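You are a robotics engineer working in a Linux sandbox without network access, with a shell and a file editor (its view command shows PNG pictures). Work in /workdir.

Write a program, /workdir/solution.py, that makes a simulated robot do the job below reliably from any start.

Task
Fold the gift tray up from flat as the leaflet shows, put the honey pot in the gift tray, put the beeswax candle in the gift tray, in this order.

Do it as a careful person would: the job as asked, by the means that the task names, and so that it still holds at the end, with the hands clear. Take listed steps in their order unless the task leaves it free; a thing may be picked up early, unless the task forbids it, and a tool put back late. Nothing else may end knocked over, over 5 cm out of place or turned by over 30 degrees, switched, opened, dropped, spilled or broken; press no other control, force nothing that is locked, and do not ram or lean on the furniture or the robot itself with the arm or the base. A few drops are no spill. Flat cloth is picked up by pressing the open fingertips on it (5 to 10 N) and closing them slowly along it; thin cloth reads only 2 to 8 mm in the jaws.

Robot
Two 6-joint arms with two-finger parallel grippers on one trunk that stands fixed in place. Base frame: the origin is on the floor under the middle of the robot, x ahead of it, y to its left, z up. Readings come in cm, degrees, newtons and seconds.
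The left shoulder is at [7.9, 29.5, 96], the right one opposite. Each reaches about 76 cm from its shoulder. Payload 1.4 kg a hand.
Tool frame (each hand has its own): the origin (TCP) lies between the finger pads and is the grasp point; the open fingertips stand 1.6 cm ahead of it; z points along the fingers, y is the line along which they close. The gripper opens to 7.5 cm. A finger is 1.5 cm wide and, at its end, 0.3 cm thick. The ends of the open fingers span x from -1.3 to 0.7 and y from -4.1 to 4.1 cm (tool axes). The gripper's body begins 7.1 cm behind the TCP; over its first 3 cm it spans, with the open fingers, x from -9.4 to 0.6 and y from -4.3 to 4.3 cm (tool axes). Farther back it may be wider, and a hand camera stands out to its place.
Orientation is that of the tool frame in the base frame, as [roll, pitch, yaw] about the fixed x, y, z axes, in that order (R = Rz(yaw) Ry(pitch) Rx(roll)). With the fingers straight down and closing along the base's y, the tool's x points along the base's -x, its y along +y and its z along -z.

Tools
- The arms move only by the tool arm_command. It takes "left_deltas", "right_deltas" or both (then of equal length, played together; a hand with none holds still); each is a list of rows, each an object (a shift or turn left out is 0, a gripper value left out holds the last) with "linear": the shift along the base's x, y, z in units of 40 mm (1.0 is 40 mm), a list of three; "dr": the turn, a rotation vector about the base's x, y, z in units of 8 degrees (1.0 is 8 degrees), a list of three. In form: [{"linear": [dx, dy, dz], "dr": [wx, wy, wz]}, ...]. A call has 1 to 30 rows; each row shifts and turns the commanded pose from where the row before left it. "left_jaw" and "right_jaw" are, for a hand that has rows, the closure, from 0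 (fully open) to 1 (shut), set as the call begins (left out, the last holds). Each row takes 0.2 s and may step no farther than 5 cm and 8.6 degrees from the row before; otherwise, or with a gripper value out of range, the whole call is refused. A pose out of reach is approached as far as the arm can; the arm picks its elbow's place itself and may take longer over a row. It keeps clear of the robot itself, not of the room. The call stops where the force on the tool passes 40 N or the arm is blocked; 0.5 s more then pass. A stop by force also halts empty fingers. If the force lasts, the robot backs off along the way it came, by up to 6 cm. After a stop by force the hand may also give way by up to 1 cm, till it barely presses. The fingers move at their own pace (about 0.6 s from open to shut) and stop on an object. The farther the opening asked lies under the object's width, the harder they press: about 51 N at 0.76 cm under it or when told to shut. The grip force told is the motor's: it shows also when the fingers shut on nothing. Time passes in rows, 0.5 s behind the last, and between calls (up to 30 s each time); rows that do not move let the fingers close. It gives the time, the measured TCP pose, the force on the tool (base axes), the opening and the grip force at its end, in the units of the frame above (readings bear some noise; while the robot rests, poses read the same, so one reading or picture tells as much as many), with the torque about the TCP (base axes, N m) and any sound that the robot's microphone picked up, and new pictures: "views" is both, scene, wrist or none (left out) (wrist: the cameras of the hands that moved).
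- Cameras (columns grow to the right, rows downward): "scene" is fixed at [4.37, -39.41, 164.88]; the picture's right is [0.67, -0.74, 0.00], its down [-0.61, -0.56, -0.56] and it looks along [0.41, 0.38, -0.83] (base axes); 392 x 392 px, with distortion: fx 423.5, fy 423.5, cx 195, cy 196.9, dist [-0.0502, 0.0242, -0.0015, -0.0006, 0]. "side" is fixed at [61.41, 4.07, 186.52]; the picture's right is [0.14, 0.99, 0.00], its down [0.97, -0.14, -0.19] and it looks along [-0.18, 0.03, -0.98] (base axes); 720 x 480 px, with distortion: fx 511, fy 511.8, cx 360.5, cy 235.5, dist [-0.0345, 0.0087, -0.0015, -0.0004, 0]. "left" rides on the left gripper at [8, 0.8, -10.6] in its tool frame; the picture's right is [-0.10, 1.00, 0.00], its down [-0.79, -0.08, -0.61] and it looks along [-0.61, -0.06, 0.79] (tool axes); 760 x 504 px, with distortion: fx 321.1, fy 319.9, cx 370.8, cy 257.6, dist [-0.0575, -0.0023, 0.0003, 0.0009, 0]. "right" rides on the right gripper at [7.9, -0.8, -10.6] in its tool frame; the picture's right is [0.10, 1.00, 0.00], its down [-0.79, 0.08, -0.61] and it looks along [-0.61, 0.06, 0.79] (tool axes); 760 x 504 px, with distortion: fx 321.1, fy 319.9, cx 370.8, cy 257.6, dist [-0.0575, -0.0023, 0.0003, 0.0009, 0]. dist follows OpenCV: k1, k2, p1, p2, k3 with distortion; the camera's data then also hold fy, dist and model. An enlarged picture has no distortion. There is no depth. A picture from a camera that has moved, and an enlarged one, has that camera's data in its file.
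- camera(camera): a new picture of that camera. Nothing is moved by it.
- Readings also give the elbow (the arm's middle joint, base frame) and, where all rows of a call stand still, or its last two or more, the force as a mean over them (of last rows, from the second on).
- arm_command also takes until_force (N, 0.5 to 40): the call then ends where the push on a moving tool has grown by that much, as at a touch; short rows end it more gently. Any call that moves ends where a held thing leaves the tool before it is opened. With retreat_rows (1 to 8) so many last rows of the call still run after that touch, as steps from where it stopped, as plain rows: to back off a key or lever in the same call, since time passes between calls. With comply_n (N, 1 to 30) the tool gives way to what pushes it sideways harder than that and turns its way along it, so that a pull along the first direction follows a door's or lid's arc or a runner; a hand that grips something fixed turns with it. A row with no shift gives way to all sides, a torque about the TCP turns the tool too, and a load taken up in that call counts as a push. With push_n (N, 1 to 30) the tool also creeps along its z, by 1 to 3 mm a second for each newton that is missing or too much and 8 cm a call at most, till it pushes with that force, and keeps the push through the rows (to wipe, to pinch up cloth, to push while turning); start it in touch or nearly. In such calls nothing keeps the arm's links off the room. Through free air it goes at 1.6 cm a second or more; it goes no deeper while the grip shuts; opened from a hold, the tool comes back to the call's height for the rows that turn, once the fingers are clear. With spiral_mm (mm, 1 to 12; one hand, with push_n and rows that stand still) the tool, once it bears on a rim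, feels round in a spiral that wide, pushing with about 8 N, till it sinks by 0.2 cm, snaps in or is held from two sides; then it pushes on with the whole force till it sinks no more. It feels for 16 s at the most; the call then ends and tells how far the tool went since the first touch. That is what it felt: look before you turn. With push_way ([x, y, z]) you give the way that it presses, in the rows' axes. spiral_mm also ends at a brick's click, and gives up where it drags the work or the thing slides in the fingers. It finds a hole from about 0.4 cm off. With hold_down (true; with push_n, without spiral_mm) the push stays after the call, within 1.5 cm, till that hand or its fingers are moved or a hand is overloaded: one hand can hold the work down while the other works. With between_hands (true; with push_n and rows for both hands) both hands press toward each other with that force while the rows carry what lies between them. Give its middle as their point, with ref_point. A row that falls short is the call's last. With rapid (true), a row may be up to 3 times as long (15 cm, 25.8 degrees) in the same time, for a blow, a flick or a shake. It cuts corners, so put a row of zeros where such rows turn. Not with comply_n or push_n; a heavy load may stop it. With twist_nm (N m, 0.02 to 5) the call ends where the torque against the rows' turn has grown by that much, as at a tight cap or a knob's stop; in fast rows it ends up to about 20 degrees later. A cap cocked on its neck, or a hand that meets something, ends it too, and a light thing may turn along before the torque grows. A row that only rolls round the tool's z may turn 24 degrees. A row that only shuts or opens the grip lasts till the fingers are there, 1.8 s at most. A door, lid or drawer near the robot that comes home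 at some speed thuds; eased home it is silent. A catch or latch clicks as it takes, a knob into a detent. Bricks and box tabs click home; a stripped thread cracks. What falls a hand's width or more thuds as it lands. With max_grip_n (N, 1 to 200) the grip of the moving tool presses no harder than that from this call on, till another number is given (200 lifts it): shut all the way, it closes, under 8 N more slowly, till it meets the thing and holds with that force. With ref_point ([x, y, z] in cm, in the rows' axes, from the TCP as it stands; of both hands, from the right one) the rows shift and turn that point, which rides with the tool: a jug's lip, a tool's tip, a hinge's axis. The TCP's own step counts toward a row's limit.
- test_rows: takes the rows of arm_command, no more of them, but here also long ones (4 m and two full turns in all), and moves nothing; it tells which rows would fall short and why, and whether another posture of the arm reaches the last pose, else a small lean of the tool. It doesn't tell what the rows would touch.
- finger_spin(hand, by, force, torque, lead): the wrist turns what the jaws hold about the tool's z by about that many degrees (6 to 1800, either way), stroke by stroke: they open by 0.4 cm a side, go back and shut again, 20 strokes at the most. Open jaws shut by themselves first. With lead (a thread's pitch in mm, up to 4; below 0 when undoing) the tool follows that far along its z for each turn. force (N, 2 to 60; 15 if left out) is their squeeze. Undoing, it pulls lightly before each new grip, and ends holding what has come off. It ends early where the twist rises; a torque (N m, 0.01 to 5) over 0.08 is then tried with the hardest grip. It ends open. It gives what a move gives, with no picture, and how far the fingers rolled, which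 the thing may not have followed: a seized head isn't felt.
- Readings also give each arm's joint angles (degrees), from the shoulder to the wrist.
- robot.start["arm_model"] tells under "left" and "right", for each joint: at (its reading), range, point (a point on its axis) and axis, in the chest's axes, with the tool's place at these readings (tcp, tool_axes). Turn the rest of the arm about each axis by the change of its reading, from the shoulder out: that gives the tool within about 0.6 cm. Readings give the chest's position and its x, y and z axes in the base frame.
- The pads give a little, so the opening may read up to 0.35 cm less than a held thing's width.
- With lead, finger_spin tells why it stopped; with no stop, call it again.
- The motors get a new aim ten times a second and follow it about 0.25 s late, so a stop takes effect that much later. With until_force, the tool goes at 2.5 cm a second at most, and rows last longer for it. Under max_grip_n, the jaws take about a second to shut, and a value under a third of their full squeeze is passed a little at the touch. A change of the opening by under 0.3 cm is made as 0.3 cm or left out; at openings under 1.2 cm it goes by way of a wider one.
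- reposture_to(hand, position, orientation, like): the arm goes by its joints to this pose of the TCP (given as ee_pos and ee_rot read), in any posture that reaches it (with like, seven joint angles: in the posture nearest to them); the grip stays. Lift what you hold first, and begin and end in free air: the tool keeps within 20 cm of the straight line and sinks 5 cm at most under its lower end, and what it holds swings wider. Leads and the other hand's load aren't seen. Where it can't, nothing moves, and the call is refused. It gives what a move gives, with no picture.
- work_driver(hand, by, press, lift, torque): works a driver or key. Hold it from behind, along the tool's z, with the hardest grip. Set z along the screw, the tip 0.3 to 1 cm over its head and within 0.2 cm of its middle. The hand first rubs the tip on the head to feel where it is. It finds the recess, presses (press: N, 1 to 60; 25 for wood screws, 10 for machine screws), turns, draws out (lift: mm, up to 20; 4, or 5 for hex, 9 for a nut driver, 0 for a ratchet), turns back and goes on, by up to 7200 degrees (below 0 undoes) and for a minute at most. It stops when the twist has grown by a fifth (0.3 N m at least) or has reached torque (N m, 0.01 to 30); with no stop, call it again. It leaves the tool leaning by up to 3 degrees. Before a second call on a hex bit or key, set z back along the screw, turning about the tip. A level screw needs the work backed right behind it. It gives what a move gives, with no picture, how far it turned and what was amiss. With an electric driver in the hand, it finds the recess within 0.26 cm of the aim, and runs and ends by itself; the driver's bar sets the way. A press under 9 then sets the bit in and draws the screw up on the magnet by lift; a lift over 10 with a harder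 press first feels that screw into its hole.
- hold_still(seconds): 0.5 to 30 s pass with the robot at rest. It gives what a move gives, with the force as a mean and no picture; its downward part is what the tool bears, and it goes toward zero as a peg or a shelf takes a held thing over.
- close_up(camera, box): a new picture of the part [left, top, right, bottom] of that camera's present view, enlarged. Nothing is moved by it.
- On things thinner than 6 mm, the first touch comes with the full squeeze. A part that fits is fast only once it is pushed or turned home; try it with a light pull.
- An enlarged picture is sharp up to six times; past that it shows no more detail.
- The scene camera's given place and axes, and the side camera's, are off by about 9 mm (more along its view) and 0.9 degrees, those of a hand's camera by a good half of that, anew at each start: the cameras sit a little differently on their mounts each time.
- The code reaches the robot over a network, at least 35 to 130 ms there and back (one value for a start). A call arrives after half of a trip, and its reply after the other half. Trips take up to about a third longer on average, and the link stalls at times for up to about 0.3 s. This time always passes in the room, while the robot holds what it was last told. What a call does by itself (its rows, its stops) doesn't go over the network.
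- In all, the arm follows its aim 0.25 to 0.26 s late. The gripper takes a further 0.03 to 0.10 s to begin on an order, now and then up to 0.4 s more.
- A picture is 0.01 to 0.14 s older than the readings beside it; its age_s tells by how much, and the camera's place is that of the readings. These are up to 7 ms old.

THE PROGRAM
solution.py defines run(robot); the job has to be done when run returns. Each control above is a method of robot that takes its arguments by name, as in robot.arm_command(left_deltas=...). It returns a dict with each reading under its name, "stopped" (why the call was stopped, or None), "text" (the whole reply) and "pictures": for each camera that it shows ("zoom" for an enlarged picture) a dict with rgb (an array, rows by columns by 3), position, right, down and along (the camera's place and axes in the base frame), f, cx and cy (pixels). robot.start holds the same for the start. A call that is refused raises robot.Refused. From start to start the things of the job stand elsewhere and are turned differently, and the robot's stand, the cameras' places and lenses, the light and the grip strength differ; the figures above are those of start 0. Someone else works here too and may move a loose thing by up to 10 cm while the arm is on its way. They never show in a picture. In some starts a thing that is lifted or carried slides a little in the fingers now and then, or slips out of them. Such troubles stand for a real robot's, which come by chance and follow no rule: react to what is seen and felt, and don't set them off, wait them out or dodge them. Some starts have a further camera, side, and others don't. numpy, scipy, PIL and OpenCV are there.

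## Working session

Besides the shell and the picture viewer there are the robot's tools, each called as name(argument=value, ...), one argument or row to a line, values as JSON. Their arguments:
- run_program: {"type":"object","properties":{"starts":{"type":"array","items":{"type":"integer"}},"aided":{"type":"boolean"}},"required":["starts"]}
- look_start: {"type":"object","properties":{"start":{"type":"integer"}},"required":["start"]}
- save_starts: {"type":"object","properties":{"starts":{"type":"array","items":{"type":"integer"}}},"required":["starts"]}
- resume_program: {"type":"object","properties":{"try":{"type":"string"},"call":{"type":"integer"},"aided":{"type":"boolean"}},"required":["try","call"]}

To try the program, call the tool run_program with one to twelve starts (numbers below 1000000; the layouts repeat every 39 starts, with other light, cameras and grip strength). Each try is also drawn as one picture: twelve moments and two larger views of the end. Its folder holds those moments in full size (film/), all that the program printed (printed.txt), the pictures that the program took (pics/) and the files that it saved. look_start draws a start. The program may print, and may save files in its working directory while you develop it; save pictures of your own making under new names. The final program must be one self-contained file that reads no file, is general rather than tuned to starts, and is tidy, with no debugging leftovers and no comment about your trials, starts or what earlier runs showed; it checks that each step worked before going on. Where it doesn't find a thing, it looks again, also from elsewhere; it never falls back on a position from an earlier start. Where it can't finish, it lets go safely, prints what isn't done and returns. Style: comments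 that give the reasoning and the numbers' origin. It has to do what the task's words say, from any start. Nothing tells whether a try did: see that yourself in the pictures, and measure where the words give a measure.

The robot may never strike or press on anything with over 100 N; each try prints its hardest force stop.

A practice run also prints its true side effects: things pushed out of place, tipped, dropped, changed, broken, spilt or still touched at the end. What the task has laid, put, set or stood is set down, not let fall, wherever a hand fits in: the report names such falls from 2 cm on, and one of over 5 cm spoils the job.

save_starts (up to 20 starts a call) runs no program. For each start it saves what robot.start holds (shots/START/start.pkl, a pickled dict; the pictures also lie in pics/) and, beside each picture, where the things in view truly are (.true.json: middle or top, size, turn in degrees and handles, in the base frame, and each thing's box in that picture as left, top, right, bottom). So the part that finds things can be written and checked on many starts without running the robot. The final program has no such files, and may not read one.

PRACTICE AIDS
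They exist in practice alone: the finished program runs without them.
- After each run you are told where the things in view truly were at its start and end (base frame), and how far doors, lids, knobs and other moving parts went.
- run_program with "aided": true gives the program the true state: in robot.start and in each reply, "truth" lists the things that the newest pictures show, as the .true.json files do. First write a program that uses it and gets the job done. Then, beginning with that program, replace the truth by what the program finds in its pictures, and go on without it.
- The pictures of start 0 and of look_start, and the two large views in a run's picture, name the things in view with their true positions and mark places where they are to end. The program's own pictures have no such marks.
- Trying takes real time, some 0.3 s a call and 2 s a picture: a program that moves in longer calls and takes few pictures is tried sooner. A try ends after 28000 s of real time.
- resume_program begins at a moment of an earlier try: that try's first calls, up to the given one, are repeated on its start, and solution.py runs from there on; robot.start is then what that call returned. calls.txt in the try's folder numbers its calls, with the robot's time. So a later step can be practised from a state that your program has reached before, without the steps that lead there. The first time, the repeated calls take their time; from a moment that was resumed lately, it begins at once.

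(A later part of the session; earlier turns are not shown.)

```bash
cd /workdir && sed -n 1,340p src/f_job.py
```

```text
# ---------------------------------------------------------------- folding

# A crease keeps this part of a bend that is held for some seconds, less about 3 degrees.
KEPT, SETTING_TIME = 0.615, 4.0
# A wall that leans out lifts its ears, and under 84 degrees they keep the rolled end's tabs out of their
# slots. An ear that sticks out is caught by the rising end flap and levers its wall outward.
WALL_ANGLE, EAR_ANGLE = 89.0, 93.0
# From 134 degrees on the roots of a wall's ears bear on the floor; this force takes it on to about 150.
CREASING_FORCE = 18.0
# With its ears folded in, a wall goes no farther than this before their tips meet the floor.
WALL_STOP = 94.0
# A gripped wall is first bent as far as the hand follows it with ease, and its crease opens by DROOP under the
# blank's weight. Rocking the tray up by ROCK leaves an end flap 32 degrees up, enough to get a finger under it.
FIRST_BEND, DROOP, ROCK = 115.0, 10.0, 65.0
# Openings that leave room for a cm of error: round a lying wall, round an ear that is askew, round a standing panel.
SCOOP_GAP, EAR_GAP, STRADDLE = 5.5, 5.0, 3.0
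# A finger drags the blank with the first force; with the second it holds the floor against about 6 N sideways.
SLIDING_FORCE, PIN_FORCE = 5.0, 11.0
# The card's friction on the table, and the moment (N cm) of the blank's weight about the table's edge.
FRICTION, TIPPING_MOMENT = 0.55, 3.6
# Distances and directions from which the hands watch the tray; the later ones serve when it is not seen.
POSTS = (25, 90), (36, 90), (30, 60), (30, 115)
# The inner fingertip's way in rolling an end, as u, z, the hand's tilt and the opening: first it sweeps
# the flap up and over, then it tucks the inner wall down along the arc that this swings in.
SWEEP = [(20.0, 11.0, 22, 0.0), (19.5, 4.8, 22, 0.0), (17.0, 5.3, 22, 0.0), (15.0, 6.8, 22, 0.0), (13.0, 7.5, 22, 0.0),
         (10.5, 7.5, 22, 5.0), (9.0, 7.5, 22, 5.0), (6.6, 7.2, 22, 5.0)]
TUCK = [(4.7, 6.0, 22, 5.0), (4.7, 4.4, 12, 4.5), (5.2, 3.0, 4, 3.9), (5.6, 1.8, 0, 3.5), (6.1, 0.9, 0, 3.0),
        (6.8, 0.8, 0, 2.2)]


def springs_back_to(bend):
    return KEPT * bend - 3


def overbend_for(angle):
    return (angle + 3) / KEPT


def leanings(tilts=(14, 28), step=45):
    """(tilt, tool axes) for a finger that only has to press."""
    return [(tilt, pointing(camera, tilt, way)) for camera in range(90, 271, 45)
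            for tilt, way in [(0, 0), *itertools.product(tilts, range(0, 360, step))]]


def dragging(poses):
    """The poses after the first, each with the force that presses the card down and overcomes its friction."""
    return [pose.pressing(SLIDING_FORCE * (FRICTION * way / (length(way) + 0.05) - UP))
            for pose, way in zip(poses[1:], np.diff([pose.point for pose in poses], axis=0))]


class Folder(Mover):
    """The leaflet's steps. Each one looks before it touches the tray, and looks again at what it has done."""

    def __init__(self, robot):
        super().__init__(robot)
        self.presses = dict.fromkeys(SIGNS, 0)
        self.clicked = set()
        # How often each step, as (name, arguments...), has been begun.
        self.tries = collections.Counter()
        self.outcomes = [{}]

    def survey(self):
        """Calibrates the arms on the flat blank, and finds it, the table's edge, the pot and the candle."""
        start = self.robot.start["pictures"]
        shots = [(arm, view, arm.joints_in(view)) for arm in self.arms for view in [View(start[arm.name])]]
        for arm in self.arms:
            self.synchronise(arm)
        # From the outside across the table, then back at its front edge, then forward at the things.
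        stations = [((38, 27, 97), 110, 5, 0), ((30, 18, 93), 165, 15, 180), ((30, 27, 99), 180, 8, 0),
                    ((34, 36, 95), 200, 4, 180), ((33, 16, 96), 215, 4, 180)]
        for number, ((x, y, z), camera, tilt, way) in enumerate(stations):
            x, y = [x, y] + min(self.variety - 1, 1) * self.dice.uniform(0, 6, 2)
            self.travel({arm: Pose([x, y * arm.side, z], pointing(camera * arm.side, tilt, way)) for arm in self.arms},
                        gaps=dict.fromkeys(self.arms, OPEN))
            shots += [(arm, *self.picture(arm)) for arm in self.arms]
            if number == 2:
                for arm in self.arms:
                    self.tracker.seat_camera(arm, [view for owner, view, _ in shots if owner is arm])
            if number >= 2 and self.make_out(shots):
                return
        raise Failed("the blank, the table's edge, the pot or the candle was not found")

    def make_out(self, shots):
        """Tries to find everything in the survey's pictures, taking the newest ones first."""
        self.tray.state[[0, 1, 5]] = 42, 0, 0
        self.tray.state[:] = search([view for _, view, _ in shots[-2:]], self.tray, 26, 2.0, 90, 5.0).state
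        self.tracker.doubt(10, 30)
        sights = []
        for arm, view, joints in shots[::-1]:
            if self.tracker.fit(arm, view, joints, 6, 10):
                sights.append((arm, view, joints))
        for arm, view, joints in sights:
            arm.place_camera(view, arm.true_pose(joints), arm.error)
        if not all(sum(owner is arm for owner, _, _ in sights) >= 2 for arm in self.arms):
            return False
        views = [view for _, view, _ in sights]
        self.edge = find_table_edge(views, self.tray)
        if self.edge is None:
            return False
        for name in SHAPES:
            self.things[name] = find_thing(name, views, self.tray, (self.edge + 4, -55), (self.edge + 40, 62))
        self.things = {name: foot for name, foot in self.things.items() if foot is not None}
        return len(self.things) == len(SHAPES)

    def watching(self, arm, distance=25, way=90):
        """A pose beside the tray from which this hand's camera sees it in the clear half of its picture."""
        axes = pointing(180 + 15 * arm.side, 35, -way * arm.side)
        point = self.tray.middle - axes @ [-1, 0, distance]
        return self.above(arm, Pose([max(point[0], 30), *point[1:]], axes), CRUISE)

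    def begin_alone(self, options, what, gap):
        """Brings a hand to the first pose of the best (score, arm, poses, ...), while the other watches from afar."""
        idle = {arm: self.watching(arm, 36) for arm in self.arms}
        paths, *chosen = self.choose([(score, {arm: poses, self.other(arm): [idle[self.other(arm)]] * len(poses)},
                                       arm, poses, *more) for score, arm, poses, *more in options], what)
        self.travel({arm: poses[0] for arm, poses in paths.items()}, gaps={chosen[0]: gap})
        return chosen

    def expect(self, hinges, *outcomes):
        """Notes the angles that a step may leave these creases at, the intended ones first."""
        angles = [*outcomes, [self.tray[hinge] for hinge in hinges]]
        self.outcomes = [dict(zip(hinges, np.atleast_1d(outcome))) for outcome in angles]

    def review(self, *post):
        """Sets both hands to watch, finds what has become of the tray and the things, and returns the views."""
        self.travel({arm: self.watching(arm, *post) for arm in self.arms})
        for arm in self.arms:
            # Friction leaves a free hand up to 1 cm and 2 degrees off; more means that its command has drifted.
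            twist = turn_vector(arm.pose.axes @ arm.aim.axes.T)
            if length(arm.pose.point - arm.aim.point) > 1.2 or length(twist) > 2.2:
                self.synchronise(arm)
        self.tray.lay()
        self.tracker.doubt(0.8, 4, folds={hinge: 8 if hinge in self.outcomes[0] else 2.5 for hinge in HINGES})
        for e in self.clicked:
            # A locked end holds its ears and the long walls square, and hides the edges that would show it.
            for hinge in [("wall", s) for s in SIGNS] + [("ear", e, s) for s in SIGNS]:
                self.tray[hinge] = 89
                self.tracker.reset(36 + HINGES.index(hinge), 0.5)
        views = self.look(*self.arms, guesses=[self.tray.folded(outcome) for outcome in self.outcomes])
        self.outcomes = [{}]
        self.notice(views)
        edge = find_table_edge(views, self.tray)
        if edge is not None and abs(edge - self.edge) < 1.5:
            self.edge = edge
        return views

    def has_moved(self, *arms):
        """Looks at the tray once more, and tells whether it is no longer where the hands were sent for it."""
        before = self.tray.copy()
        self.look(*arms)
        return length(self.tray.middle - before.middle) > 1.5 or abs(wrap(self.tray.yaw - before.yaw)) > 6

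    # ---- sliding the flat blank

    def slide(self, stages):
        """Slides the flat blank through these states with a fingertip of each hand pressed on it."""
        tray = self.tray
        choices = {arm: [] for arm in self.arms}
        for arm, (u, v) in itertools.product(self.arms, itertools.product((-11.5, -6, 0, 6, 11.5), (-8.5, 0, 8.5))):
            points = np.array([stage.at(u, v, CARD) for stage in stages])
            if points[:, 0].min() > self.edge + 3 and (points[2] - stages[2].middle)[1] * arm.side > 4:
                # A finger that digs in as it is held back jams, and one that lifts loses the card.
                way = (points[-1] - points[0]) / (length(points[-1] - points[0]) + 1)
                postures = [(self.ease(arm, poses[::2]) - abs(arm.digs_in(poses[2], way)) - tilt / 150, poses)
                            for tilt, axes in leanings() for poses in [[touching(point, axes) for point in points]]]
                choices[arm] += sorted(postures, key=lambda posture: -posture[0])[:4]
        # Fingers far apart and on opposite sides of the middle steer best.
        options = [(min(a, b, apart(left[::2], 0, right[::2], 0) - 5) + length(left[0].point - right[0].point) / 30
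                    - length(left[0].point + right[0].point - 2 * tray.middle) / 20,
                    {arm: [poses[0].moved(4 * UP), poses[0], *dragging(poses)]
                     for arm, poses in zip(self.arms, (left, right))})
                   for (a, left), (b, right) in itertools.product(*choices.values())]
        paths, = self.choose(options, "slide the blank")
        self.travel({arm: poses[0] for arm, poses in paths.items()}, gaps=dict.fromkeys(self.arms, 0.0))
        if self.has_moved(*self.arms):
            return
        self.press({arm: poses[1] for arm, poses in paths.items()}, SLIDING_FORCE)
        # The soft arms trail and the fingers creep, so what is still missing is seen and made up.
        goal, spots = stages[-1], {arm: tray.local(arm.pose.point) for arm in self.arms}
        for _ in range(5):
            spin, shift = wrap(goal.yaw - tray.yaw), goal.middle - tray.middle
            creep = max(length(tray.local(arm.pose.point) - spot) for arm, spot in spots.items())
            if abs(spin) < 4 and length(shift) < 0.9 or creep > 3:
                break
            drags = {arm: dragging([Pose(arm.aim.turned(part * spin * UP, tray.middle).point + part * shift * [1, 1, 0],
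                                         arm.aim.axes) for part in np.linspace(0, 1, 6)]) for arm in self.arms}
            if (min(self.room(arm, poses) for arm, poses in drags.items()) < 0.3 or self.objection(drags)
                    or max(length(arm.aim.point - arm.pose.point) for arm in self.arms) > 3.5):
                break
            self.move(drags, pace=1.5, rest=2)
            tray.move(0.85 * spin * UP, tray.middle, 0.85 * shift).lay()
            self.tracker.doubt(2, 10)
            self.look(*self.arms, span=4, loaded=True)
        lifts = {arm: [arm.pose.moved(UP), arm.pose.moved([0, 2 * arm.side, 6])] for arm in self.arms}
        self.move(lifts, pace=2.5, rest=1)

    def way_to_edge(self):
        """The next stages toward lying lengthwise to the robot, with one end flap out over the table's edge."""
        askew = wrap(self.tray.yaw, 180)
        # The robot's column, at x = 8.2, stops the blank's end, which is up to 21 cm from its middle.
        x = max(self.edge + (9 if abs(askew) < 40 else 13), 31)
        plans = [self.tray.stages([x, lane], np.clip(-askew, -50, 50)) for lane in np.arange(-14, 15, 2)]
        # Both hands work best in the middle, but the blank must pass the pot and the candle.
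        return max(plans, key=lambda plan: 10 * min(self.berth(*plan[1:]), 3) - abs(plan[-1].middle[1]))

    # ---- the creases

    def swing(self, arm, hinge, hold, angle):
        """Turns a gripped panel about its crease; the table holds the floor against it."""
        angles = np.linspace(self.tray.lay()[hinge], angle, int(abs(angle - self.tray[hinge]) / 12) + 2)
        self.go(arm, *[self.tray.folded({hinge: a}).place(hinge, hold) for a in angles[1:]], pace=0.9, rest=1)
        self.tray[hinge] = angle

    def crease(self, arm, hinge, hold, bend):
        """Overbends a gripped panel, follows it back to where it stands by itself, and lets go."""
        self.swing(arm, hinge, hold, bend)
        self.wait(SETTING_TIME)
        self.swing(arm, hinge, hold, springs_back_to(bend))
        self.let_go(arm)

    def pinch(self, arm):
        self.grip(arm, 0)
        # The card reads 0.2 cm in the jaws.
        if arm.gap < 0.08:
            raise Failed("the fingers missed the card")

    def let_go(self, arm):
        self.grip(arm, STRADDLE)
        self.go(arm, arm.aim.back(4.5), pace=1.5)

    def wall_holds(self, s, places=(-3, 0, 3), leans=(-30, -15, 0, 15, 30)):
        return [on_panel(u, s * (WALL_HINGE + 2.3), lean - 90 * s, flip)
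                for u in places for lean in leans for flip in SIGNS]

    def scoops(self, hand, s, places):
        """The eight best ways (score, poses) for a hand to slip a finger under a flat wall and swing it up."""
        tray, wall, ways = self.tray, ("wall", s), []
        angles = 35, 80, FIRST_BEND, springs_back_to(FIRST_BEND)
        for hold in self.wall_holds(s, places):
            swing = [tray.folded({wall: a}).place(wall, hold) for a in angles]
            # The lower fingertip goes 2.4 cm in under the wall, clear of the table, where it would jam.
            entry = touching(tray.at(hold.point[0], s * (WALL_EDGE - 2.4), 0.6), swing[0].axes, SCOOP_GAP)
            outside = entry.moved(4.5 * s * tray.axes[:, 1])
            poses = [outside.moved(3 * UP), outside, entry]
            ways.append((min(self.ease(hand, poses, SCOOP_GAP), self.ease(hand, swing)),
                         poses + swing[1:] + [swing[-1].back(4.5)]))
        return sorted(ways, key=lambda way: -way[0])[:8]

    def in_turn(self, hand, scoop, helper, poses):
        """Both hands' poses in step: one waits under the wall till its helper has left, and then swings it."""
        poses = poses + [poses[0], self.above(helper, poses[0], CRUISE), self.watching(helper)]
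        return {hand: scoop[:2] + scoop[2:3] * (len(poses) - 2) + scoop[3:],
                helper: poses + [self.watching(helper, 36)] * len(scoop[3:])}

    def scoop(self, hand, wall, entry, pivot, axis, tip):
        """Has the blank tipped about an axis by tip(degrees) till a wall's edge is up, and goes in under it."""
        flat = self.tray
        spot = wall, flat.local(entry.point)[0], wall[1] * WALL_EDGE
        rate = np.radians(np.cross(axis, flat.face(*spot)[0] - pivot)[2])
        tipped = [flat.copy().move(a * axis, pivot) for a in np.arange(-1, 7, 0.1) / rate]
        # The edge should be 2 cm up; the fingertip just gets under it at 1.4.
        for least in 2.0, 2.0, 1.8, 1.6, 1.4, 1.4:
            view = self.picture(hand)[0]
            contrast, best = max((edge_contrast(view, state, *spot), k) for k, state in enumerate(tipped))
            # The edge gives 0.4 to 0.65, anything else in view under 0.15.
            if contrast < 0.25:
                raise Failed("the wall's edge was not seen")
            edge = tipped[best].face(*spot)[0]
            if least < edge[2] - TABLE < 4.4:
                # The higher the edge, the farther the finger can keep from the table.
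                shift = (edge - flat.face(*spot)[0]) * [1, 1, 0] + np.clip((edge[2] - TABLE - 1.8) / 2, 0, 0.7) * UP
                return self.go(hand, hand.aim.moved(shift * UP), entry.moved(shift), pace=0.7)
            tip(np.clip((TABLE + 2.8 - edge[2]) / rate, -6, 12))
        raise Failed("the blank did not tip up")

    def stand_up(self, hand, s):
        """Shuts the fingers on the wall that lies on the lower one, and folds it."""
        tray, wall = self.tray, ("wall", s)
        self.expect([wall], springs_back_to(FIRST_BEND) - 5, 45, 22)
        self.pinch(hand)
        # The closing finger lifts this side of the blank and pushes it away a little.
        tray.move(9 * s * tray.axes[:, 0], tray.at(0, -s * WALL_HINGE), -0.9 * s * tray.axes[:, 1])
        tray[wall] = 27
        self.tracker.doubt(1.0, 3, 3, {wall: 5})
        # The wall is in the fingers, so the look only refines where its crease is.
        with contextlib.suppress(Failed):
            self.look(self.other(hand), loaded=True)
        self.go(self.other(hand), self.watching(self.other(hand), 36), pace=3)
        self.crease(hand, wall, tray.hold_of(wall, hand.pose), FIRST_BEND)

    def seesaw_presses(self, presser, s):
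        """(score, poses, lever) for pressing the end flap down beyond the table's edge, off its side s."""
        tray = self.tray
        for lever, v, tilt in itertools.product((2.6, 1.9, 1.5, 1.2, 0.9, 0.6), (2.5, 4.5), (15, 21, 26, 30)):
            point = tray.at(0, -s * v, CARD)
            point += tray.axes[:, 0] * (self.edge - lever - point[0]) / tray.axes[0, 0]
            touch = touching(point, pointing(180, tilt, 180))
            pressed = touch.moved(-0.25 * lever * UP).pressing(-TIPPING_MOMENT / lever * UP)
            poses = [touch.moved([3.5, 0, 3]), touch, pressed, touch.moved([0.4, 0, 0.4])]
            # The edge is known to about 0.5 cm. The robot's guard lets a hand nearer the more it leans
            # back, but from 21 degrees on the gripper's wide root is in the way of the rising blank.
            promise = np.exp(-0.5 / lever ** 2 - (max(tilt - 21, 0) / 15) ** 2)
            yield promise * min(self.ease(presser, poses) + 1, 2), poses, lever

    def first_wall(self):
        """Seesaws the blank on the table's edge to get under a long wall, and folds that."""
        far, options = np.sign(self.tray.axes[0, 0]), []
        for hand in self.arms:
            presser, s = self.other(hand), int(far * hand.side)
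            for (a, scoop), (b, press, lever) in itertools.product(self.scoops(hand, s, (3 * far, 5.5 * far)),
                                                                   self.seesaw_presses(presser, s)):
                a = min(a, apart(scoop[1:3], SCOOP_GAP, press[1:3], 0) - 3, 2)
                options.append((min(a, 1 + a / 10) * max(b, 0), self.in_turn(hand, scoop, presser, press),
                                hand, ("wall", s), lever))
        paths, hand, wall, lever = self.choose(options, "seesaw the blank")
        presser = self.other(hand)
        self.travel({arm: poses[0] for arm, poses in paths.items()}, gaps={hand: SCOOP_GAP, presser: 0})
        if self.has_moved(*self.arms):
            return
        self.move({arm: poses[1:2] for arm, poses in paths.items()}, pace=0.5)

        def tip(more):
            force = np.clip(TIPPING_MOMENT / lever * more / 10 - presser.force[2], 0, 12)
            self.go(presser, presser.aim.moved(-lever * sin(more) * UP).pressing(-force * UP), pace=0.3, rest=1)

        self.scoop(hand, wall, paths[hand][2], np.array([self.edge, 0, TABLE]), -LEFT, tip)
        self.go(presser, *paths[presser][3:5], pace=0.5)
        self.travel({presser: self.watching(presser)})
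        self.stand_up(hand, wall[1])

    def take(self, arm, panel, hold):
        """Goes down over a standing panel from just above it and grips it. Returns the grip as it came out."""
        pose = self.tray.place(panel, hold)
        self.go(arm, pose.back(4.5), pose)
        self.pinch(arm)
        return self.tray.hold_of(panel, arm.pose)

    def second_wall(self, s):
```

```bash
cd /workdir && sed -n 340,662p src/f_job.py
```

```text
    def second_wall(self, s):
        """Tips the blank up by the standing wall to get under the other one, and folds that."""
        tray, standing, options = self.tray, ("wall", -s), []
        pivot, axis = tray.at(0, -s * WALL_HINGE), s * tray.axes[:, 0]
        for hand in self.arms:
            holder = self.other(hand)
            for (a, scoop), hold in itertools.product(self.scoops(hand, s, (-3, 0, 3)), self.wall_holds(-s)):
                pose = tray.place(standing, hold)
                poses = [pose.back(4.5), pose, pose.turned(24 * axis, pivot)]
                b = min(self.ease(holder, poses, STRADDLE), apart(scoop[:3], SCOOP_GAP, poses, STRADDLE) - 5)
                options.append((min(a, b) + (a + b) / 10, self.in_turn(hand, scoop, holder, poses), hand, hold))
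        paths, hand, hold = self.choose(options, "tip the blank up")
        holder, before = self.other(hand), tray.copy()
        self.travel({arm: poses[0] for arm, poses in paths.items()}, gaps={hand: SCOOP_GAP, holder: STRADDLE})
        if self.has_moved(*self.arms):
            return
        outside, entry = tray.follow(before, paths[hand][1:3])
        self.go(hand, outside)
        self.take(holder, standing, hold)
        upright = holder.aim

        def tip(more):
            self.go(holder, holder.aim.turned(more * axis, pivot), pace=0.6, rest=1)

        # The crease opens by some degrees before it bears the blank's weight.
        tip(DROOP)
        self.scoop(hand, ("wall", s), entry, pivot, axis, tip)
        self.go(holder, upright, pace=0.6)
        self.let_go(holder)
        self.travel({holder: self.watching(holder)})
        self.stand_up(hand, s)

    def comfort(self, tray):
        """How well a crosswise tray lies: the hands need 10 cm round its ears, and reach best at x = 37, y = 0."""
        ears = np.array([tray.at(12 * e, WALL_HINGE * s) for e in SIGNS for s in SIGNS])
        room = min(length(ears - foot).min() for foot in self.things.values())
        return min(room, 10) / 2 - (tray.middle[1] / 8) ** 2 - abs(tray.middle[0] - 37) / 8

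    def ways_across(self):
        """The stages of the best ways to lie crosswise, turning either way, so that each hand has one end."""
        places = list(itertools.product(np.maximum([33, 35, 37, 39], self.edge + 7), range(-8, 11, 2)))
        return [max((self.tray.stages(place, spin) for place in places),
                    key=lambda plan: min(self.berth(*plan[1:]), 3) + self.comfort(plan[-1]))
                for spin in wrap(np.array([90, -90]) - self.tray.yaw) if abs(spin) < 110]

    def lies_across(self):
        # Dragging loosens a wall that has been set, so from then on it takes a clearly better place.
        worth = 2.0 if any(self.presses.values()) else 0.5
        return (abs(wrap(self.tray.yaw - 90, 180)) < 15
                and all(self.comfort(stages[-1]) < self.comfort(self.tray) + worth for stages in self.ways_across()))

    def turn_across(self):
        self.drag(self.ways_across())

    def shift_tray(self):
        """Drags the tray a little way, for a step that does not succeed where it lies."""
        tray = self.tray
        x = tray.middle[0] + (3 if tray.middle[0] < max(38, self.edge + 10) else -3)
        self.drag([tray.stages([x, tray.middle[1] + y], -wrap(tray.yaw, 90)) for y in (-2, 0, 2)])

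    def drag(self, ways):
        """Drags the tray by a wall through one of these lists of stages, or half of it if the wrist can't do more."""
        tray, options = self.tray, []
        standing = [s for s in SIGNS if tray["wall", s] > 40]
        for stages, count, s, upright in itertools.product(ways, (5, 3), standing, (0, 1)):
            wall, berth = ("wall", s), min(self.berth(*stages[1:]), 3)
            held = [stage.folded({wall: max(tray[wall], 85 * upright)}) for stage in stages[:count]]
            for arm, hold in itertools.product(self.arms, self.wall_holds(s, (0,))):
                poses = [stage.place(wall, hold) for stage in [tray, *held[::2], stages[count - 1]]]
                poses = [poses[0].back(4.5)] + poses + [poses[-1].back(4.5)]
                room = min(self.ease(arm, poses, STRADDLE), berth, 1.5)
                if room > 0.2:
                    score = min(room, 0.8) * count + (room + berth + max(self.comfort(stages[-1]), -2)) / 4
                    options.append((score, arm, poses, wall, hold, held))
        arm, _, wall, hold, held = self.begin_alone(options, "drag the tray", STRADDLE)
        if self.has_moved(*self.arms):
            return
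        hold = self.take(arm, wall, hold)
        self.go(arm, *[stage.place(wall, hold).moved(0.7 * UP) for stage in [tray, *held[1:]]])
        tray.state[:6] = held[-1].state[:6]
        self.go(arm, tray.place(wall, hold), pace=0.5)
        self.let_go(arm)

    def pin(self, works, spots, what, gap, swept=()):
        """Chooses among (score, arm, poses, ...) for one hand, and pins the floor at one of the spots with the other.

        The pinning hand keeps clear of the tray as it is and as it will be (swept). Returns the
        working hand, which is then at its first pose, its poses and the rest; None if the tray has moved.
        """
        tray, options, walls = self.tray, [], self.tray.rim("floor")
        for worker in self.arms:
            holder = self.other(worker)
            best = sorted((work for work in works if work[1] is worker and work[0] > 0), key=lambda work: -work[0])[:6]
            for spot, (tilt, axes) in itertools.product(spots, leanings((14, 21, 28, 35), 30)) if best else ():
                touch = touching(tray.at(*spot, CARD), axes)
                pin = [touch.moved(7.5 * UP), touch]
                b = min(2 * finger_room(touch, 0, walls) - 0.5, self.spare(holder, pin))
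                if b > 0:
                    b = min(b, self.ease(holder, pin, 0, tray),
                            *(self.ease(holder, pin[1:], 0, state) for state in swept))
                for a, _, poses, *more in best if b > 0.1 else ():
                    c = apart(poses, gap, pin[1:], 0) - 5
                    options.append((min(a, b, c) + (a + b + min(c, 3)) / 10 - tilt / 80,
                                    {worker: poses, holder: pin + [touch.pressing(-PIN_FORCE * UP)] * (len(poses) - 2)},
                                    worker, *more))
        paths, worker, *more = self.choose(options, what)
        holder, before = self.other(worker), tray.copy()
        self.travel({arm: poses[0] for arm, poses in paths.items()}, gaps={worker: gap, holder: 0})
        if self.has_moved(*self.arms):
            return None
        touch, = tray.follow(before, paths[holder][1:2])
        self.press({holder: touch}, PIN_FORCE)
        self.tracker.doubt(0.3, 1.5)
        self.look(worker)
        return worker, tray.follow(before, paths[worker]), *more

    def unpin(self, holder):
        self.go(holder, holder.pose, holder.pose.moved(7.5 * UP), pace=2)

    def set_wall(self, s):
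        """Pushes a wall over the floor and presses its crease, so that it stands upright afterward."""
        tray, wall, works = self.tray, ("wall", s), []
        bend, inward = overbend_for(WALL_ANGLE), -s * tray.axes[:, 1]
        top = np.array([tray.face(wall, u, s * WALL_EDGE)[0] for u in np.arange(-6, 6, 0.3)])
        # The push is a little steeper than square to the overbent wall, which spares the soft wrist.
        # A wall that has been pressed before and still leans needs more.
        push = (CREASING_FORCE + 1.5 * self.presses[s]) * (0.36 * inward - 0.93 * UP)
        states = [tray.folded({wall: a}) for a in np.linspace(tray[wall], bend, 9)]
        for arm, u, (_, axes) in itertools.product(self.arms, (-3, 3), leanings((20, 35))):
            if axes[:, 2] @ inward > -0.01 and tray.at(u, 0)[1] * arm.side > tray.middle[1] * arm.side:
                faces = [state.face(wall, u, s * (WALL_HINGE + 4.1)) for state in states]
                arc = [touching(point, axes, 0, normal) for point, normal in faces]
                poses = [arc[0].moved(5 * UP - 2.5 * inward), arc[0].moved(-2.5 * inward)] + arc
                # A flank that overhangs the wall's top edge would jam on it.
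                flank = min(finger_room(arc[0], 0, top) + 0.5, 0.3)
                room = min(self.ease(arm, poses, 0, tray, wall), 2)
                score = min(room + axes[:, 2] @ inward, 3 * room, 1.5 + 4 * flank)
                works.append((score, arm, poses + [arc[-1].pressing(push)]))
        swept = [tray.folded({wall: a}) for a in np.linspace(75, bend, 6)]
        taken = self.pin(works, [(u, -2.5 * s) for u in (-5, 5)], "push a wall over", 0, swept)
        if taken:
            arm, (*poses, _) = taken
            self.expect([wall, ("ear", 1, s), ("ear", -1, s)], (WALL_ANGLE, -23, -23), (94, -42, -42), (82, -5, -5))
            self.go(arm, *poses[:3], pace=0.8, rest=1)
            self.insist(arm, poses[3:], 5.5)
            # The sideways part comes first, or the finger would slide down the still steep wall.
            self.go(arm, poses[-1].pressing(push * [1, 1, 0.35]), poses[-1].pressing(push))
            self.presses[s] += 1
            self.wait(SETTING_TIME)
            self.go(arm, poses[-1], *poses[-3::-2], poses[0])
            self.unpin(self.other(arm))

    def arm_at(self, e):
        """The arm on the side of this end of the crosswise tray."""
        return self.arm(e * self.tray.axes[1, 0])

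    def fold_ear(self, e, s):
        """Grips an ear from above and swings it in across the end."""
        tray, arm, ear, works = self.tray, self.arm_at(e), ("ear", e, s), []
        # The whole swing is more than the wrist can roll, so one finger pushes the ear as far as 20 degrees.
        angles = np.linspace(max(tray[ear], 20), overbend_for(EAR_ANGLE), 5)
        # A hand that leans farther than this reaches over the end's other ear and knocks it out again.
        for lean, flip in itertools.product((-15, 0, 15), SIGNS):
            hold = on_panel(e * (EAR_HINGE + 4.2), s * (WALL_HINGE + 2.4), lean - 90 * s, flip)
            swing = [tray.folded({ear: a}).place(ear, hold) for a in angles]
            # Askew to the ear, the outer finger would pass its end, so the hand starts nearer to the crease.
            nearer = hold.moved(-1.3 * e * sin(angles[0] - tray[ear]) * FORWARD)
            astride = Pose(tray.place(ear, nearer).point, swing[0].axes)
            poses = [astride.moved(4.5 * UP), astride, *swing, swing[2].back(4.5)]
            works.append((min(self.ease(arm, poses[:2], EAR_GAP, tray), self.ease(arm, poses[2:], 0.3, tray, ear)),
                          arm, poses, hold))
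        places = (6, 11.5) if tray["outer", -e] < 10 else (6,)
        taken = self.pin(works, [(-e * u, v) for u in places for v in (-2, 2)], "fold an ear", EAR_GAP)
        if taken:
            _, poses, hold = taken
            self.expect([ear], 90, 65, 45, 22)
            self.go(arm, *poses[:3])
            self.pinch(arm)
            tray[ear] = angles[0]
            hold = tray.hold_of(ear, arm.pose)
            tray["wall", s] = WALL_ANGLE
            self.crease(arm, ear, hold, angles[-1])
            self.unpin(self.other(arm))

    def straighten(self, s):
        """Bends a wall with folded ears in again, since its crease's friction keeps any lean that it is given."""
        tray, wall, options = self.tray, ("wall", s), []
        for arm, hold in itertools.product(self.arms, self.wall_holds(s)):
            pose = tray.place(wall, hold)
            poses = [pose.back(4.5), pose, tray.folded({wall: WALL_STOP}).place(wall, hold)]
            options.append((self.ease(arm, poses, STRADDLE, tray, wall), arm, poses, hold))
        arm, _, hold = self.begin_alone(options, "straighten a wall", STRADDLE)
        if self.has_moved(*self.arms):
            return
        self.expect([wall], WALL_ANGLE)
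        hold = self.take(arm, wall, hold)
        self.swing(arm, wall, hold, WALL_STOP + 4)
        self.swing(arm, wall, hold, WALL_ANGLE)
        self.let_go(arm)

    def raise_end(self, e):
        """Rocks the tray up over the crease of an end flap, which lies on the table; the flap then stands off it."""
        tray, flap, options = self.tray, ("outer", e), []
        pivot, axis = tray.at(e * OUTER_HINGE, 0), e * tray.axes[:, 1]
        for arm, s in itertools.product(self.arms, SIGNS):
            wall = ("wall", s)
            for hold in self.wall_holds(s, leans=(-35, -20, -8, 8, 20, 35)):
                pose, firm = tray.place(wall, hold), tray.folded({wall: WALL_STOP}).place(wall, hold)
                poses = [pose.back(4.5), pose] + [firm.turned(a * axis, pivot) for a in np.linspace(0, ROCK, 5)]
                room = min(self.ease(arm, poses[:2], STRADDLE, tray, wall), self.ease(arm, poses))
                options.append((room * max(-poses[-1].axes[2, 2], 0.1), arm, poses, wall, hold))
        arm, _, wall, hold = self.begin_alone(options, "rock the tray", STRADDLE)
        if self.has_moved(*self.arms):
            return
        self.expect([flap], springs_back_to(ROCK) - 5, 20)
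        hold = self.take(arm, wall, hold)
        # Held against its stop, the wall is not worked loose by the rocking.
        self.swing(arm, wall, hold, WALL_STOP)
        pivot, axis = tray.at(e * OUTER_HINGE, 0), e * tray.axes[:, 1]
        poses = [arm.aim.turned(a * axis, pivot) for a in np.linspace(0, ROCK, 7)]
        self.go(arm, *poses[1:], pace=0.9)
        self.wait(SETTING_TIME)
        self.go(arm, *poses[-2::-1], pace=0.9)
        self.let_go(arm)
        tray[wall] = WALL_ANGLE

    def way_round(self, e):
        """The inner fingertip's way in rolling this end, from the state that it is in."""
        if self.tray["top", e] + self.tray["inner", e] < 60:
            return SWEEP + TUCK
        # An end that has sprung open again lies over its ears like a roof. The outer finger takes it up
        # by its corner; the inner one, 5.9 cm farther in and 3 cm higher, passes over the roof.
        way = [(OUTER_HINGE + END_HEIGHT * cos(a) - 6.0, END_HEIGHT * sin(a) + 2.8, 38, 6.5)
               for a in np.linspace(self.tray["outer", e], 85, 4)]
        (u, z, *hand) = way[0]
        return [(u + 2, 12, *hand), (u + 2, z, *hand), *way, *TUCK]

    def roll_end(self, e):
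        """Sweeps an end flap up and over with one finger while the other backs it, and seats its tabs."""
        tray, arm, way, works = self.tray, self.arm_at(e), self.way_round(e), []
        inward = angle_of(*(-e * tray.axes[:2, 0]))
        for camera in (90, -90):
            poses = []
            for u, z, tilt, gap in way:
                axes = pointing(inward + camera, tilt, inward)
                closing = axes[:, 1] * np.sign(axes[:, 1] @ unit(inward))
                poses.append(Pose(tray.at(e * u, 0, z) - gap / 2 * closing, axes))
            works.append((min(self.ease(arm, [pose], gap) for pose, (*_, gap) in zip(poses, way)), arm, poses))
        spots = [(-e * u, v) for u in (4, 5, 6) for v in (-3, -1.5, 0, 1.5, 3)]
        taken = self.pin(works, spots, "roll an end", way[0][3])
        if taken:
            hinges, stood = [("outer", e), ("top", e), ("inner", e)], tray["outer", e] > 80
            self.expect(hinges, (52, 42, 68), (90, 70, 110), (52, 30, 5), (25, 42, 68))
            self.heard = ""
            for (*_, gap), pose in zip(way[1:], taken[1][1:]):
                self.insist(arm, [pose], 4.0, gap=gap, pace=0.6)
            self.seat_tabs(arm, e)
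            self.unpin(self.other(arm))
            # An end that stood by itself even before has its tabs in, whether they were heard or not.
            if "click" in self.heard or stood:
                self.clicked.add(e)
                self.outcomes.insert(0, dict.fromkeys(hinges, 90))
                self.travel({self.other(arm): self.watching(self.other(arm))})
                self.level_top(arm, e)

    def seat_tabs(self, arm, e):
        """Pinches the rolled end shut and draws its inner wall down, which puts the tabs into their slots."""
        # The tabs scrape over the floor for their last 2 cm, and jam unless they are pushed from low down.
        for height in (0.9, 1.9, 1.4):
            pose = Pose(self.tray.at(e * EAR_HINGE, 0, height), arm.aim.axes)
            self.nudge(arm, pose, gap=0 if height < 1 else None)
            self.grip(arm, 0)
            if abs(arm.gap - 3 * CARD) > 0.2:
                raise Failed("the end did not close round its ears")
            # Lightly shut fingers slip on the outer wall and take the inner one down with them.
            self.grip(arm, 0, 6)
            self.nudge(arm, pose.moved(-0.5 * UP).pressing(-11 * UP), rest=2)
            self.nudge(arm, arm.pose)
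            if "click" in self.heard:
                break
            self.grip(arm, 1.4)
        self.grip(arm, STRADDLE)
        self.go(arm, pose.moved(7 * UP), pace=1.5)

    def level_top(self, arm, e):
        """Presses the strip on top of a rolled end level, since its creases' friction leaves it 10 degrees short."""
        # Turned by 40 degrees, the shut fingertips span the strip with half a cm to spare on either side.
        touches = [Pose(self.tray.at(e * (EAR_HINGE - 0.45), 0, END_HEIGHT), turn(spin * UP) @ arm.aim.axes)
                   for spin in (40, -40)]
        touch = max(touches, key=lambda pose: self.ease(arm, [pose]))
        self.go(arm, touch.moved(2.5 * UP), gap=0, pace=1.5)
        self.press({arm: touch}, 17)
        self.go(arm, arm.pose, touch.moved(3 * UP))

    def locked(self, e):
        return e in self.clicked and self.tray["outer", e] > 75

    def next_fold(self):
        """The leaflet's first step that is not done yet, as (method, arguments...); None when the tray stands."""
        tray = self.tray
        low, high = sorted(SIGNS, key=lambda s: tray["wall", s])
        open_ends = [e for e in SIGNS if not self.locked(e)]
        if tray["wall", high] < 40:
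            stages = self.way_to_edge()
            there = (abs(stages[-1].middle - tray.middle)[:2] < [1.5, 4]).all() and abs(wrap(tray.yaw, 180)) < 7
            return (self.first_wall,) if there else (self.slide, stages)
        if tray["wall", low] < 40:
            return self.second_wall, low
        if open_ends and not self.lies_across():
            return (self.turn_across,)
        walls = [low, high] if len(open_ends) == 2 else []
        rolls = sum(self.tries["roll_end", e] for e in SIGNS)
        # An ear a few degrees short is folded once more, but is no reason to give up.
        ears = [(e, s) for e in open_ends for s in SIGNS
                if not (83 if self.tries["fold_ear", e, s] < 2 else 76) < tray["ear", e, s] < 105]
        # Folded ears stop their wall, so only one without them can be pushed over.
        free = [s for s in walls if max(tray["ear", e, s] for e in SIGNS) < 45]
        todo = ([(self.set_wall, s) for s in free if tray["wall", s] < 84]
                + [(self.fold_ear, *ear) for ear in ears]
                + [(self.raise_end, e) for e in open_ends if tray["outer", e] < 27]
                + [(self.straighten, s) for s in walls if tray["wall", s] < 85 and self.tries["straighten", s] <= rolls]
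                + [(self.roll_end, e) for e in open_ends])
        return todo[0] if todo else None
```

```bash
cd /workdir && cat src/g_fill.py; sed -n 1,69p src/d_see.py
```

```text
# ---------------------------------------------------------------- filling the tray

# Each thing is gripped at this height: the pot at its middle, the domed candle where it is widest.
GRIP_HEIGHT = {"honey pot": 3.0, "beeswax candle": 1.4}
# The two stand this far from the middle of the tray, whose inside is 16 cm long.
SPOT = 3.6
# The pot's weight pulls the hand 1.5 cm under these heights.
LOW, OVER_THE_WALL, HOVER = 3.0, END_HEIGHT + 3.0, 9.5


def width_of(name):
    return 2 * SHAPES[name][..., 0].max()


class Job(Folder):
    """The whole job: the folding, then the pot, then the candle."""

    def ways_in(self, name):
        """(score, arm, poses) to pick a thing up, carry it low to the tray, lift it over the wall and set it down."""
        tray, foot, ways = self.tray, self.things[name], []
        arm = self.arm(foot[1] - tray.middle[1])
        # The free half of the tray, or else the nearer one.
        taken = [self.things[other] for other in self.placed]
        spot = max((tray.at(u, 0, CARD) for u in (-SPOT, SPOT)),
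                   key=lambda point: sum(length(point - other) for other in taken) - length(point - foot) / 10)
        outside = [point for point in np.linspace(foot, spot, 40) if (abs(tray.local(point)[:2]) > [14, 11]).any()]
        beside = [foot, *outside][-1]
        # The fingers lean only about their closing line, so that the pads lie flat on the thing's sides.
        for camera, tilt in itertools.product(range(0, 360, 20), (0, 12, 24, 36, 48)):
            grasp = Pose(foot + GRIP_HEIGHT[name] * UP, pointing(camera, tilt, camera + 180)).back(-0.7)
            pick = [grasp.back(HOVER), grasp]
            a = self.ease(arm, pick, OPEN, tray, name)
            for spin in range(-100, 101, 20) if a > 0 else ():
                carry = [grasp.turned(part * spin * UP, foot).moved(place - foot + lift * UP) for part, place, lift in (
                    (0.5, (foot + beside) / 2, LOW), (1, beside, LOW), (1, beside, OVER_THE_WALL),
                    (1, spot, OVER_THE_WALL - CARD), (1, spot, 0))]
                b = self.ease(arm, carry, width_of(name) + 1.6, tray, name)
                if b > 0:
                    ways.append((min(a, b) + (a + b) / 10 - tilt / 100 - abs(spin) / 500, arm, pick + carry))
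        return ways

    def seek(self, arm, name):
        """Looks for a thing that is not where it was, from several sides and ever farther round."""
        foot = self.things[name]
        for camera, shift in (180, 0), (180 - 60 * arm.side, 8), (180 + 60 * arm.side, -8):
            self.travel({arm: self.above(arm, Pose(foot + [-4, shift * arm.side, 0], pointing(camera)), CRUISE + 8)})
            if name in self.notice([self.picture(arm)[0]], 25):
                return
        raise Failed(f"the {name} was not seen")

    def put_in(self, name):
        """Stands the pot or the candle in the tray."""
        planned, shift = self.things[name], np.zeros(3)
        # Its last known place is in the tray only if it got lost from sight there.
        if (abs(self.tray.local(planned)[:2]) < [OUTER_HINGE, WALL_HINGE]).all():
            return self.seek(self.arm(planned[1]), name)
        arm, (_, grasp, *carry) = self.begin_alone(self.ways_in(name), f"put the {name} in the tray", OPEN)
        # It may be moved while the hand is on its way, so the last look is from just above it.
        for distance in HOVER, 6.0:
            self.go(arm, grasp.moved(shift).back(distance), rest=1)
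            if name not in self.notice([self.picture(arm)[0]]):
                return self.seek(arm, name)
            shift = self.things[name] - planned
            if length(shift) > 2.5 or name in self.placed:
                return
        grasp = grasp.moved(shift)
        self.go(arm, grasp.back(6.0), grasp.back(1.5))
        self.go(arm, grasp, pace=0.4, rest=1)
        self.grip(arm, 0, 25)
        try:
            self.carry(arm, name, grasp, carry)
        except Failed:
            if self.holds(arm, name):
                self.go(arm, arm.pose, *self.route(arm, grasp.moved(2 * UP), grasp.point[2] + OVER_THE_WALL))
                self.set_down(arm, name, grasp)
            else:
                self.things[name] = np.array([*arm.pose.point[:2], TABLE])
            raise
        self.confirm(name)

    def confirm(self, name):
        """Looks into the tray, from several sides if need be, for a thing that was set down there."""
        for post in POSTS:
            views = self.review(*post)
            if find_in_tray(name, views, self.tray, self.things[name]) is not None:
                return
        del self.placed[name]
        raise Failed(f"the {name} was not seen in the tray")

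    def holds(self, arm, name):
        return abs(arm.gap - width_of(name)) < 0.8

    def carry(self, arm, name, grasp, way):
        """Takes the gripped thing low over the table to the tray, then over its wall and down into it."""
        def go(*poses, **options):
            if not self.holds(arm, name):
                raise Failed(f"the {name} is not in the fingers")
            self.go(arm, *poses, **options)

        before = self.tray.copy()
        go(grasp.moved(LOW * UP), pace=0.6)
        go(*way[:2], pace=1.5)
        self.look(self.other(arm))
        rise, over, down = self.tray.follow(before, way[2:])
        go(rise, over, rest=1)
        # The weight pulls the soft arm aside by up to a cm, which is made up before the narrow way down.
        down = down.moved((over.point - arm.pose.point) * [1, 1, 0])
        go(down.moved(2 * UP))
        go(down.moved(UP))
        self.set_down(arm, name, down)
        self.placed[name] = self.tray.local(self.things[name])

    def set_down(self, arm, name, pose):
        """Lowers the held thing till the surface bears it, which going 3 mm too far makes sure of, and lets go."""
        self.go(arm, pose.moved(-0.3 * UP), pace=0.3, rest=2)
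        self.things[name] = np.array([*arm.pose.back(0.7).point[:2], TABLE])
        # The hand is aimed where it truly is, so that it does not spring aside and push the thing as it opens.
        relaxed = Pose(arm.pose.point * [1, 1, 0] + arm.aim.point * UP, arm.aim.axes)
        self.go(arm, relaxed, gap=width_of(name) + 1.6, rest=3)
        self.go(arm, arm.aim.moved(OVER_THE_WALL * UP))

    def next_step(self):
        if len(self.things) < len(SHAPES):
            return (self.survey,)
        return self.next_fold() or next(((self.put_in, name) for name in SHAPES if name not in self.placed), None)

    def back_off(self):
        """Opens what the fingers hold and takes both hands up and out of the work, as far as they will go."""
        for arm in self.arms:
            if 0.08 < arm.gap < OPEN - 0.3:
                with contextlib.suppress(Failed):
                    self.grip(arm, min(arm.gap + 2.0, OPEN))
        for arm in 2 * sorted(self.arms, key=lambda arm: -arm.pose.point[2]):
            # Straight back along the fingers is best; near the robot's body or the other hand it may be barred.
            for out in [arm.pose.back(3), *(arm.pose.moved([x, y * arm.side, 3]) for x, y in ((0, 0), (3, 0), (1, 3)))]:
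                way = [self.above(arm, out, height) for height in (TABLE, TABLE + 9, CRUISE)]
                aside = max(26 - arm.side * out.point[1], 0) * arm.side * LEFT
                way.append(self.above(arm, way[-1].moved(aside), CRUISE))
                with contextlib.suppress(Failed):
                    if length(arm.pose.point - way[-1].point) > 6 and not self.objection({arm: way}):
                        self.go(arm, *way, pace=1.5)
        for arm in self.arms:
            with contextlib.suppress(Failed):
                self.synchronise(arm)

    def attempt(self, action, *arguments):
        """Does one step and gets clear if it goes wrong. Tells whether all went well."""
        try:
            action(*arguments)
        except Failed as failure:
            print(f"{action.__name__}: {failure}")
            self.back_off()
            return False
        return True

    def work(self):
        """Does one step after the other, each followed by a look; after two failures the tray is shifted."""
        failures = collections.Counter()
        while step := self.next_step():
            name = (step[0].__name__, *(part for part in step[1:] if isinstance(part, (int, str))))
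            self.tries[name] += 1
            if self.tries[name] > (14 if step[0] == self.slide else 8):
                raise Failed(f"{name[0]} did not succeed")
            self.variety = 1 + 0.5 * failures[name]
            if failures[name] % 3 == 2 and max(self.tray["wall", s] for s in SIGNS) > 40:
                self.attempt(self.shift_tray)
                failures[name] += 1
            else:
                failures[name] += not self.attempt(*step)
            if self.edge is not None and not any(self.attempt(self.review, *post) for post in POSTS):
                raise Failed("the tray was lost from sight")


def run(robot):
    job = Job(robot)
    try:
        job.work()
        print("The tray is folded, with the honey pot and the beeswax candle in it.")
    except Failed as failure:
        left = [] if all(map(job.locked, SIGNS)) else ["folding the tray"]
        left += [f"putting the {name} in" for name in SHAPES if name not in job.placed]
        print(f"Stopped because {failure}. Not done: {', '.join(left) or 'the last look at the result'}.")


# ---------------------------------------------------------------- seeing

class View:
    """One picture with its camera; the camera's pose may be corrected by a fit."""

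    def __init__(self, picture):
        self.rgb = np.asarray(picture["rgb"])
        self.position = np.array(picture["position"], float)
        self.axes = np.array([picture["right"], picture["down"], picture["along"]], float)
        self.focal = np.array([picture["f"], picture.get("fy", picture["f"])], float)
        self.centre = np.array([picture["cx"], picture["cy"]], float)
        self.dist = picture.get("dist", [0.0] * 5)
        red, green, blue = cv2.split(cv2.GaussianBlur(self.rgb.astype(np.float32), (0, 0), 0.7))
        # Green against blue is 0.6 to 0.9 on the yellow card, lit or shaded, and under 0.35 on wood.
        self.yellow = (green - blue) / (green + blue + 16)
        dark = (np.maximum(red, green) < 62) & (self.yellow < 0.42)
        # Broad dark areas are the robot's hands; the card's dark cut edges are too thin to count.
        self.hidden = cv2.dilate(cv2.morphologyEx(dark.astype(np.uint8), cv2.MORPH_OPEN, np.ones((9, 9))),
                                 np.ones((7, 7))).astype(np.float32)
        # +1 where the picture is yellow, -1 where it is not, 0 where a hand is in the way.
        self.vote = np.clip((self.yellow - 0.4) / 0.1, -1, 1) * (1 - self.hidden)

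    def project(self, points):
        local = (np.asarray(points, float) - self.position) @ self.axes.T
        depth = np.maximum(local[..., 2], 1e-3)
        x, y = local[..., 0] / depth, local[..., 1] / depth
        k1, k2, p1, p2, k3 = self.dist
        r = np.minimum(x * x + y * y, 3.0)
        gain = 1 + k1 * r + k2 * r * r + k3 * r ** 3
        bent = np.stack([x * gain + 2 * p1 * x * y + p2 * (r + 2 * x * x),
                         y * gain + p1 * (r + 2 * y * y) + 2 * p2 * x * y], -1)
        return np.clip(bent * self.focal + self.centre, -1e4, 1e4)

    def sample(self, image, pixels, outside=0.0):
        pixels = pixels.astype(np.float32)
        return cv2.remap(image, pixels[..., 0], pixels[..., 1], cv2.INTER_LINEAR,
                         borderMode=cv2.BORDER_CONSTANT, borderValue=outside)


def edge_points(tray, sides=0):
    """Points along the cut edges (sides of 1 or -1 put them on a face), their way out of the card, its normal."""
    rotations, shifts = (part[EDGE_PANEL] for part in tray.frames())
    points = np.einsum("nij,nj->ni", rotations, EDGE_PLACE + np.multiply.outer(sides, UP) * CARD / 2) + shifts
    return points, np.einsum("nij,nj->ni", rotations, EDGE_OUT), rotations[:, :, 2]


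def covered(tray, eye, points, own=None):
    """Whether a panel (other than each point's own) lies between the eye and the points."""
    hit = np.zeros(len(points), bool)
    for k, (rotation, shift, panel) in enumerate(zip(*tray.frames(), PANELS.values())):
        a, b = (eye - shift) @ rotation, (points - shift) @ rotation
        t = a[2] / np.where(abs(a[2] - b[:, 2]) < 1e-9, 1e-9, a[2] - b[:, 2])
        cross = a[:2] + t[:, None] * (b[:, :2] - a[:2])
        outline = np.array(panel[3])
        edge = np.roll(outline, -1, 0) - outline
        offset = cross[:, None] - outline
        area = edge[:, 0] * offset[..., 1] - edge[:, 1] * offset[..., 0]
        inside = (area >= 0).all(1) | (area <= 0).all(1)
        hit |= inside & (t > 0) & (t < 1) & (True if own is None else own != k)
    return hit


def backed(tray, eye, points, own=None):
    """Whether the eye sees card in the direction of the points, however far behind them."""
    return covered(tray, eye, eye + 3 * (points - eye), own)
```

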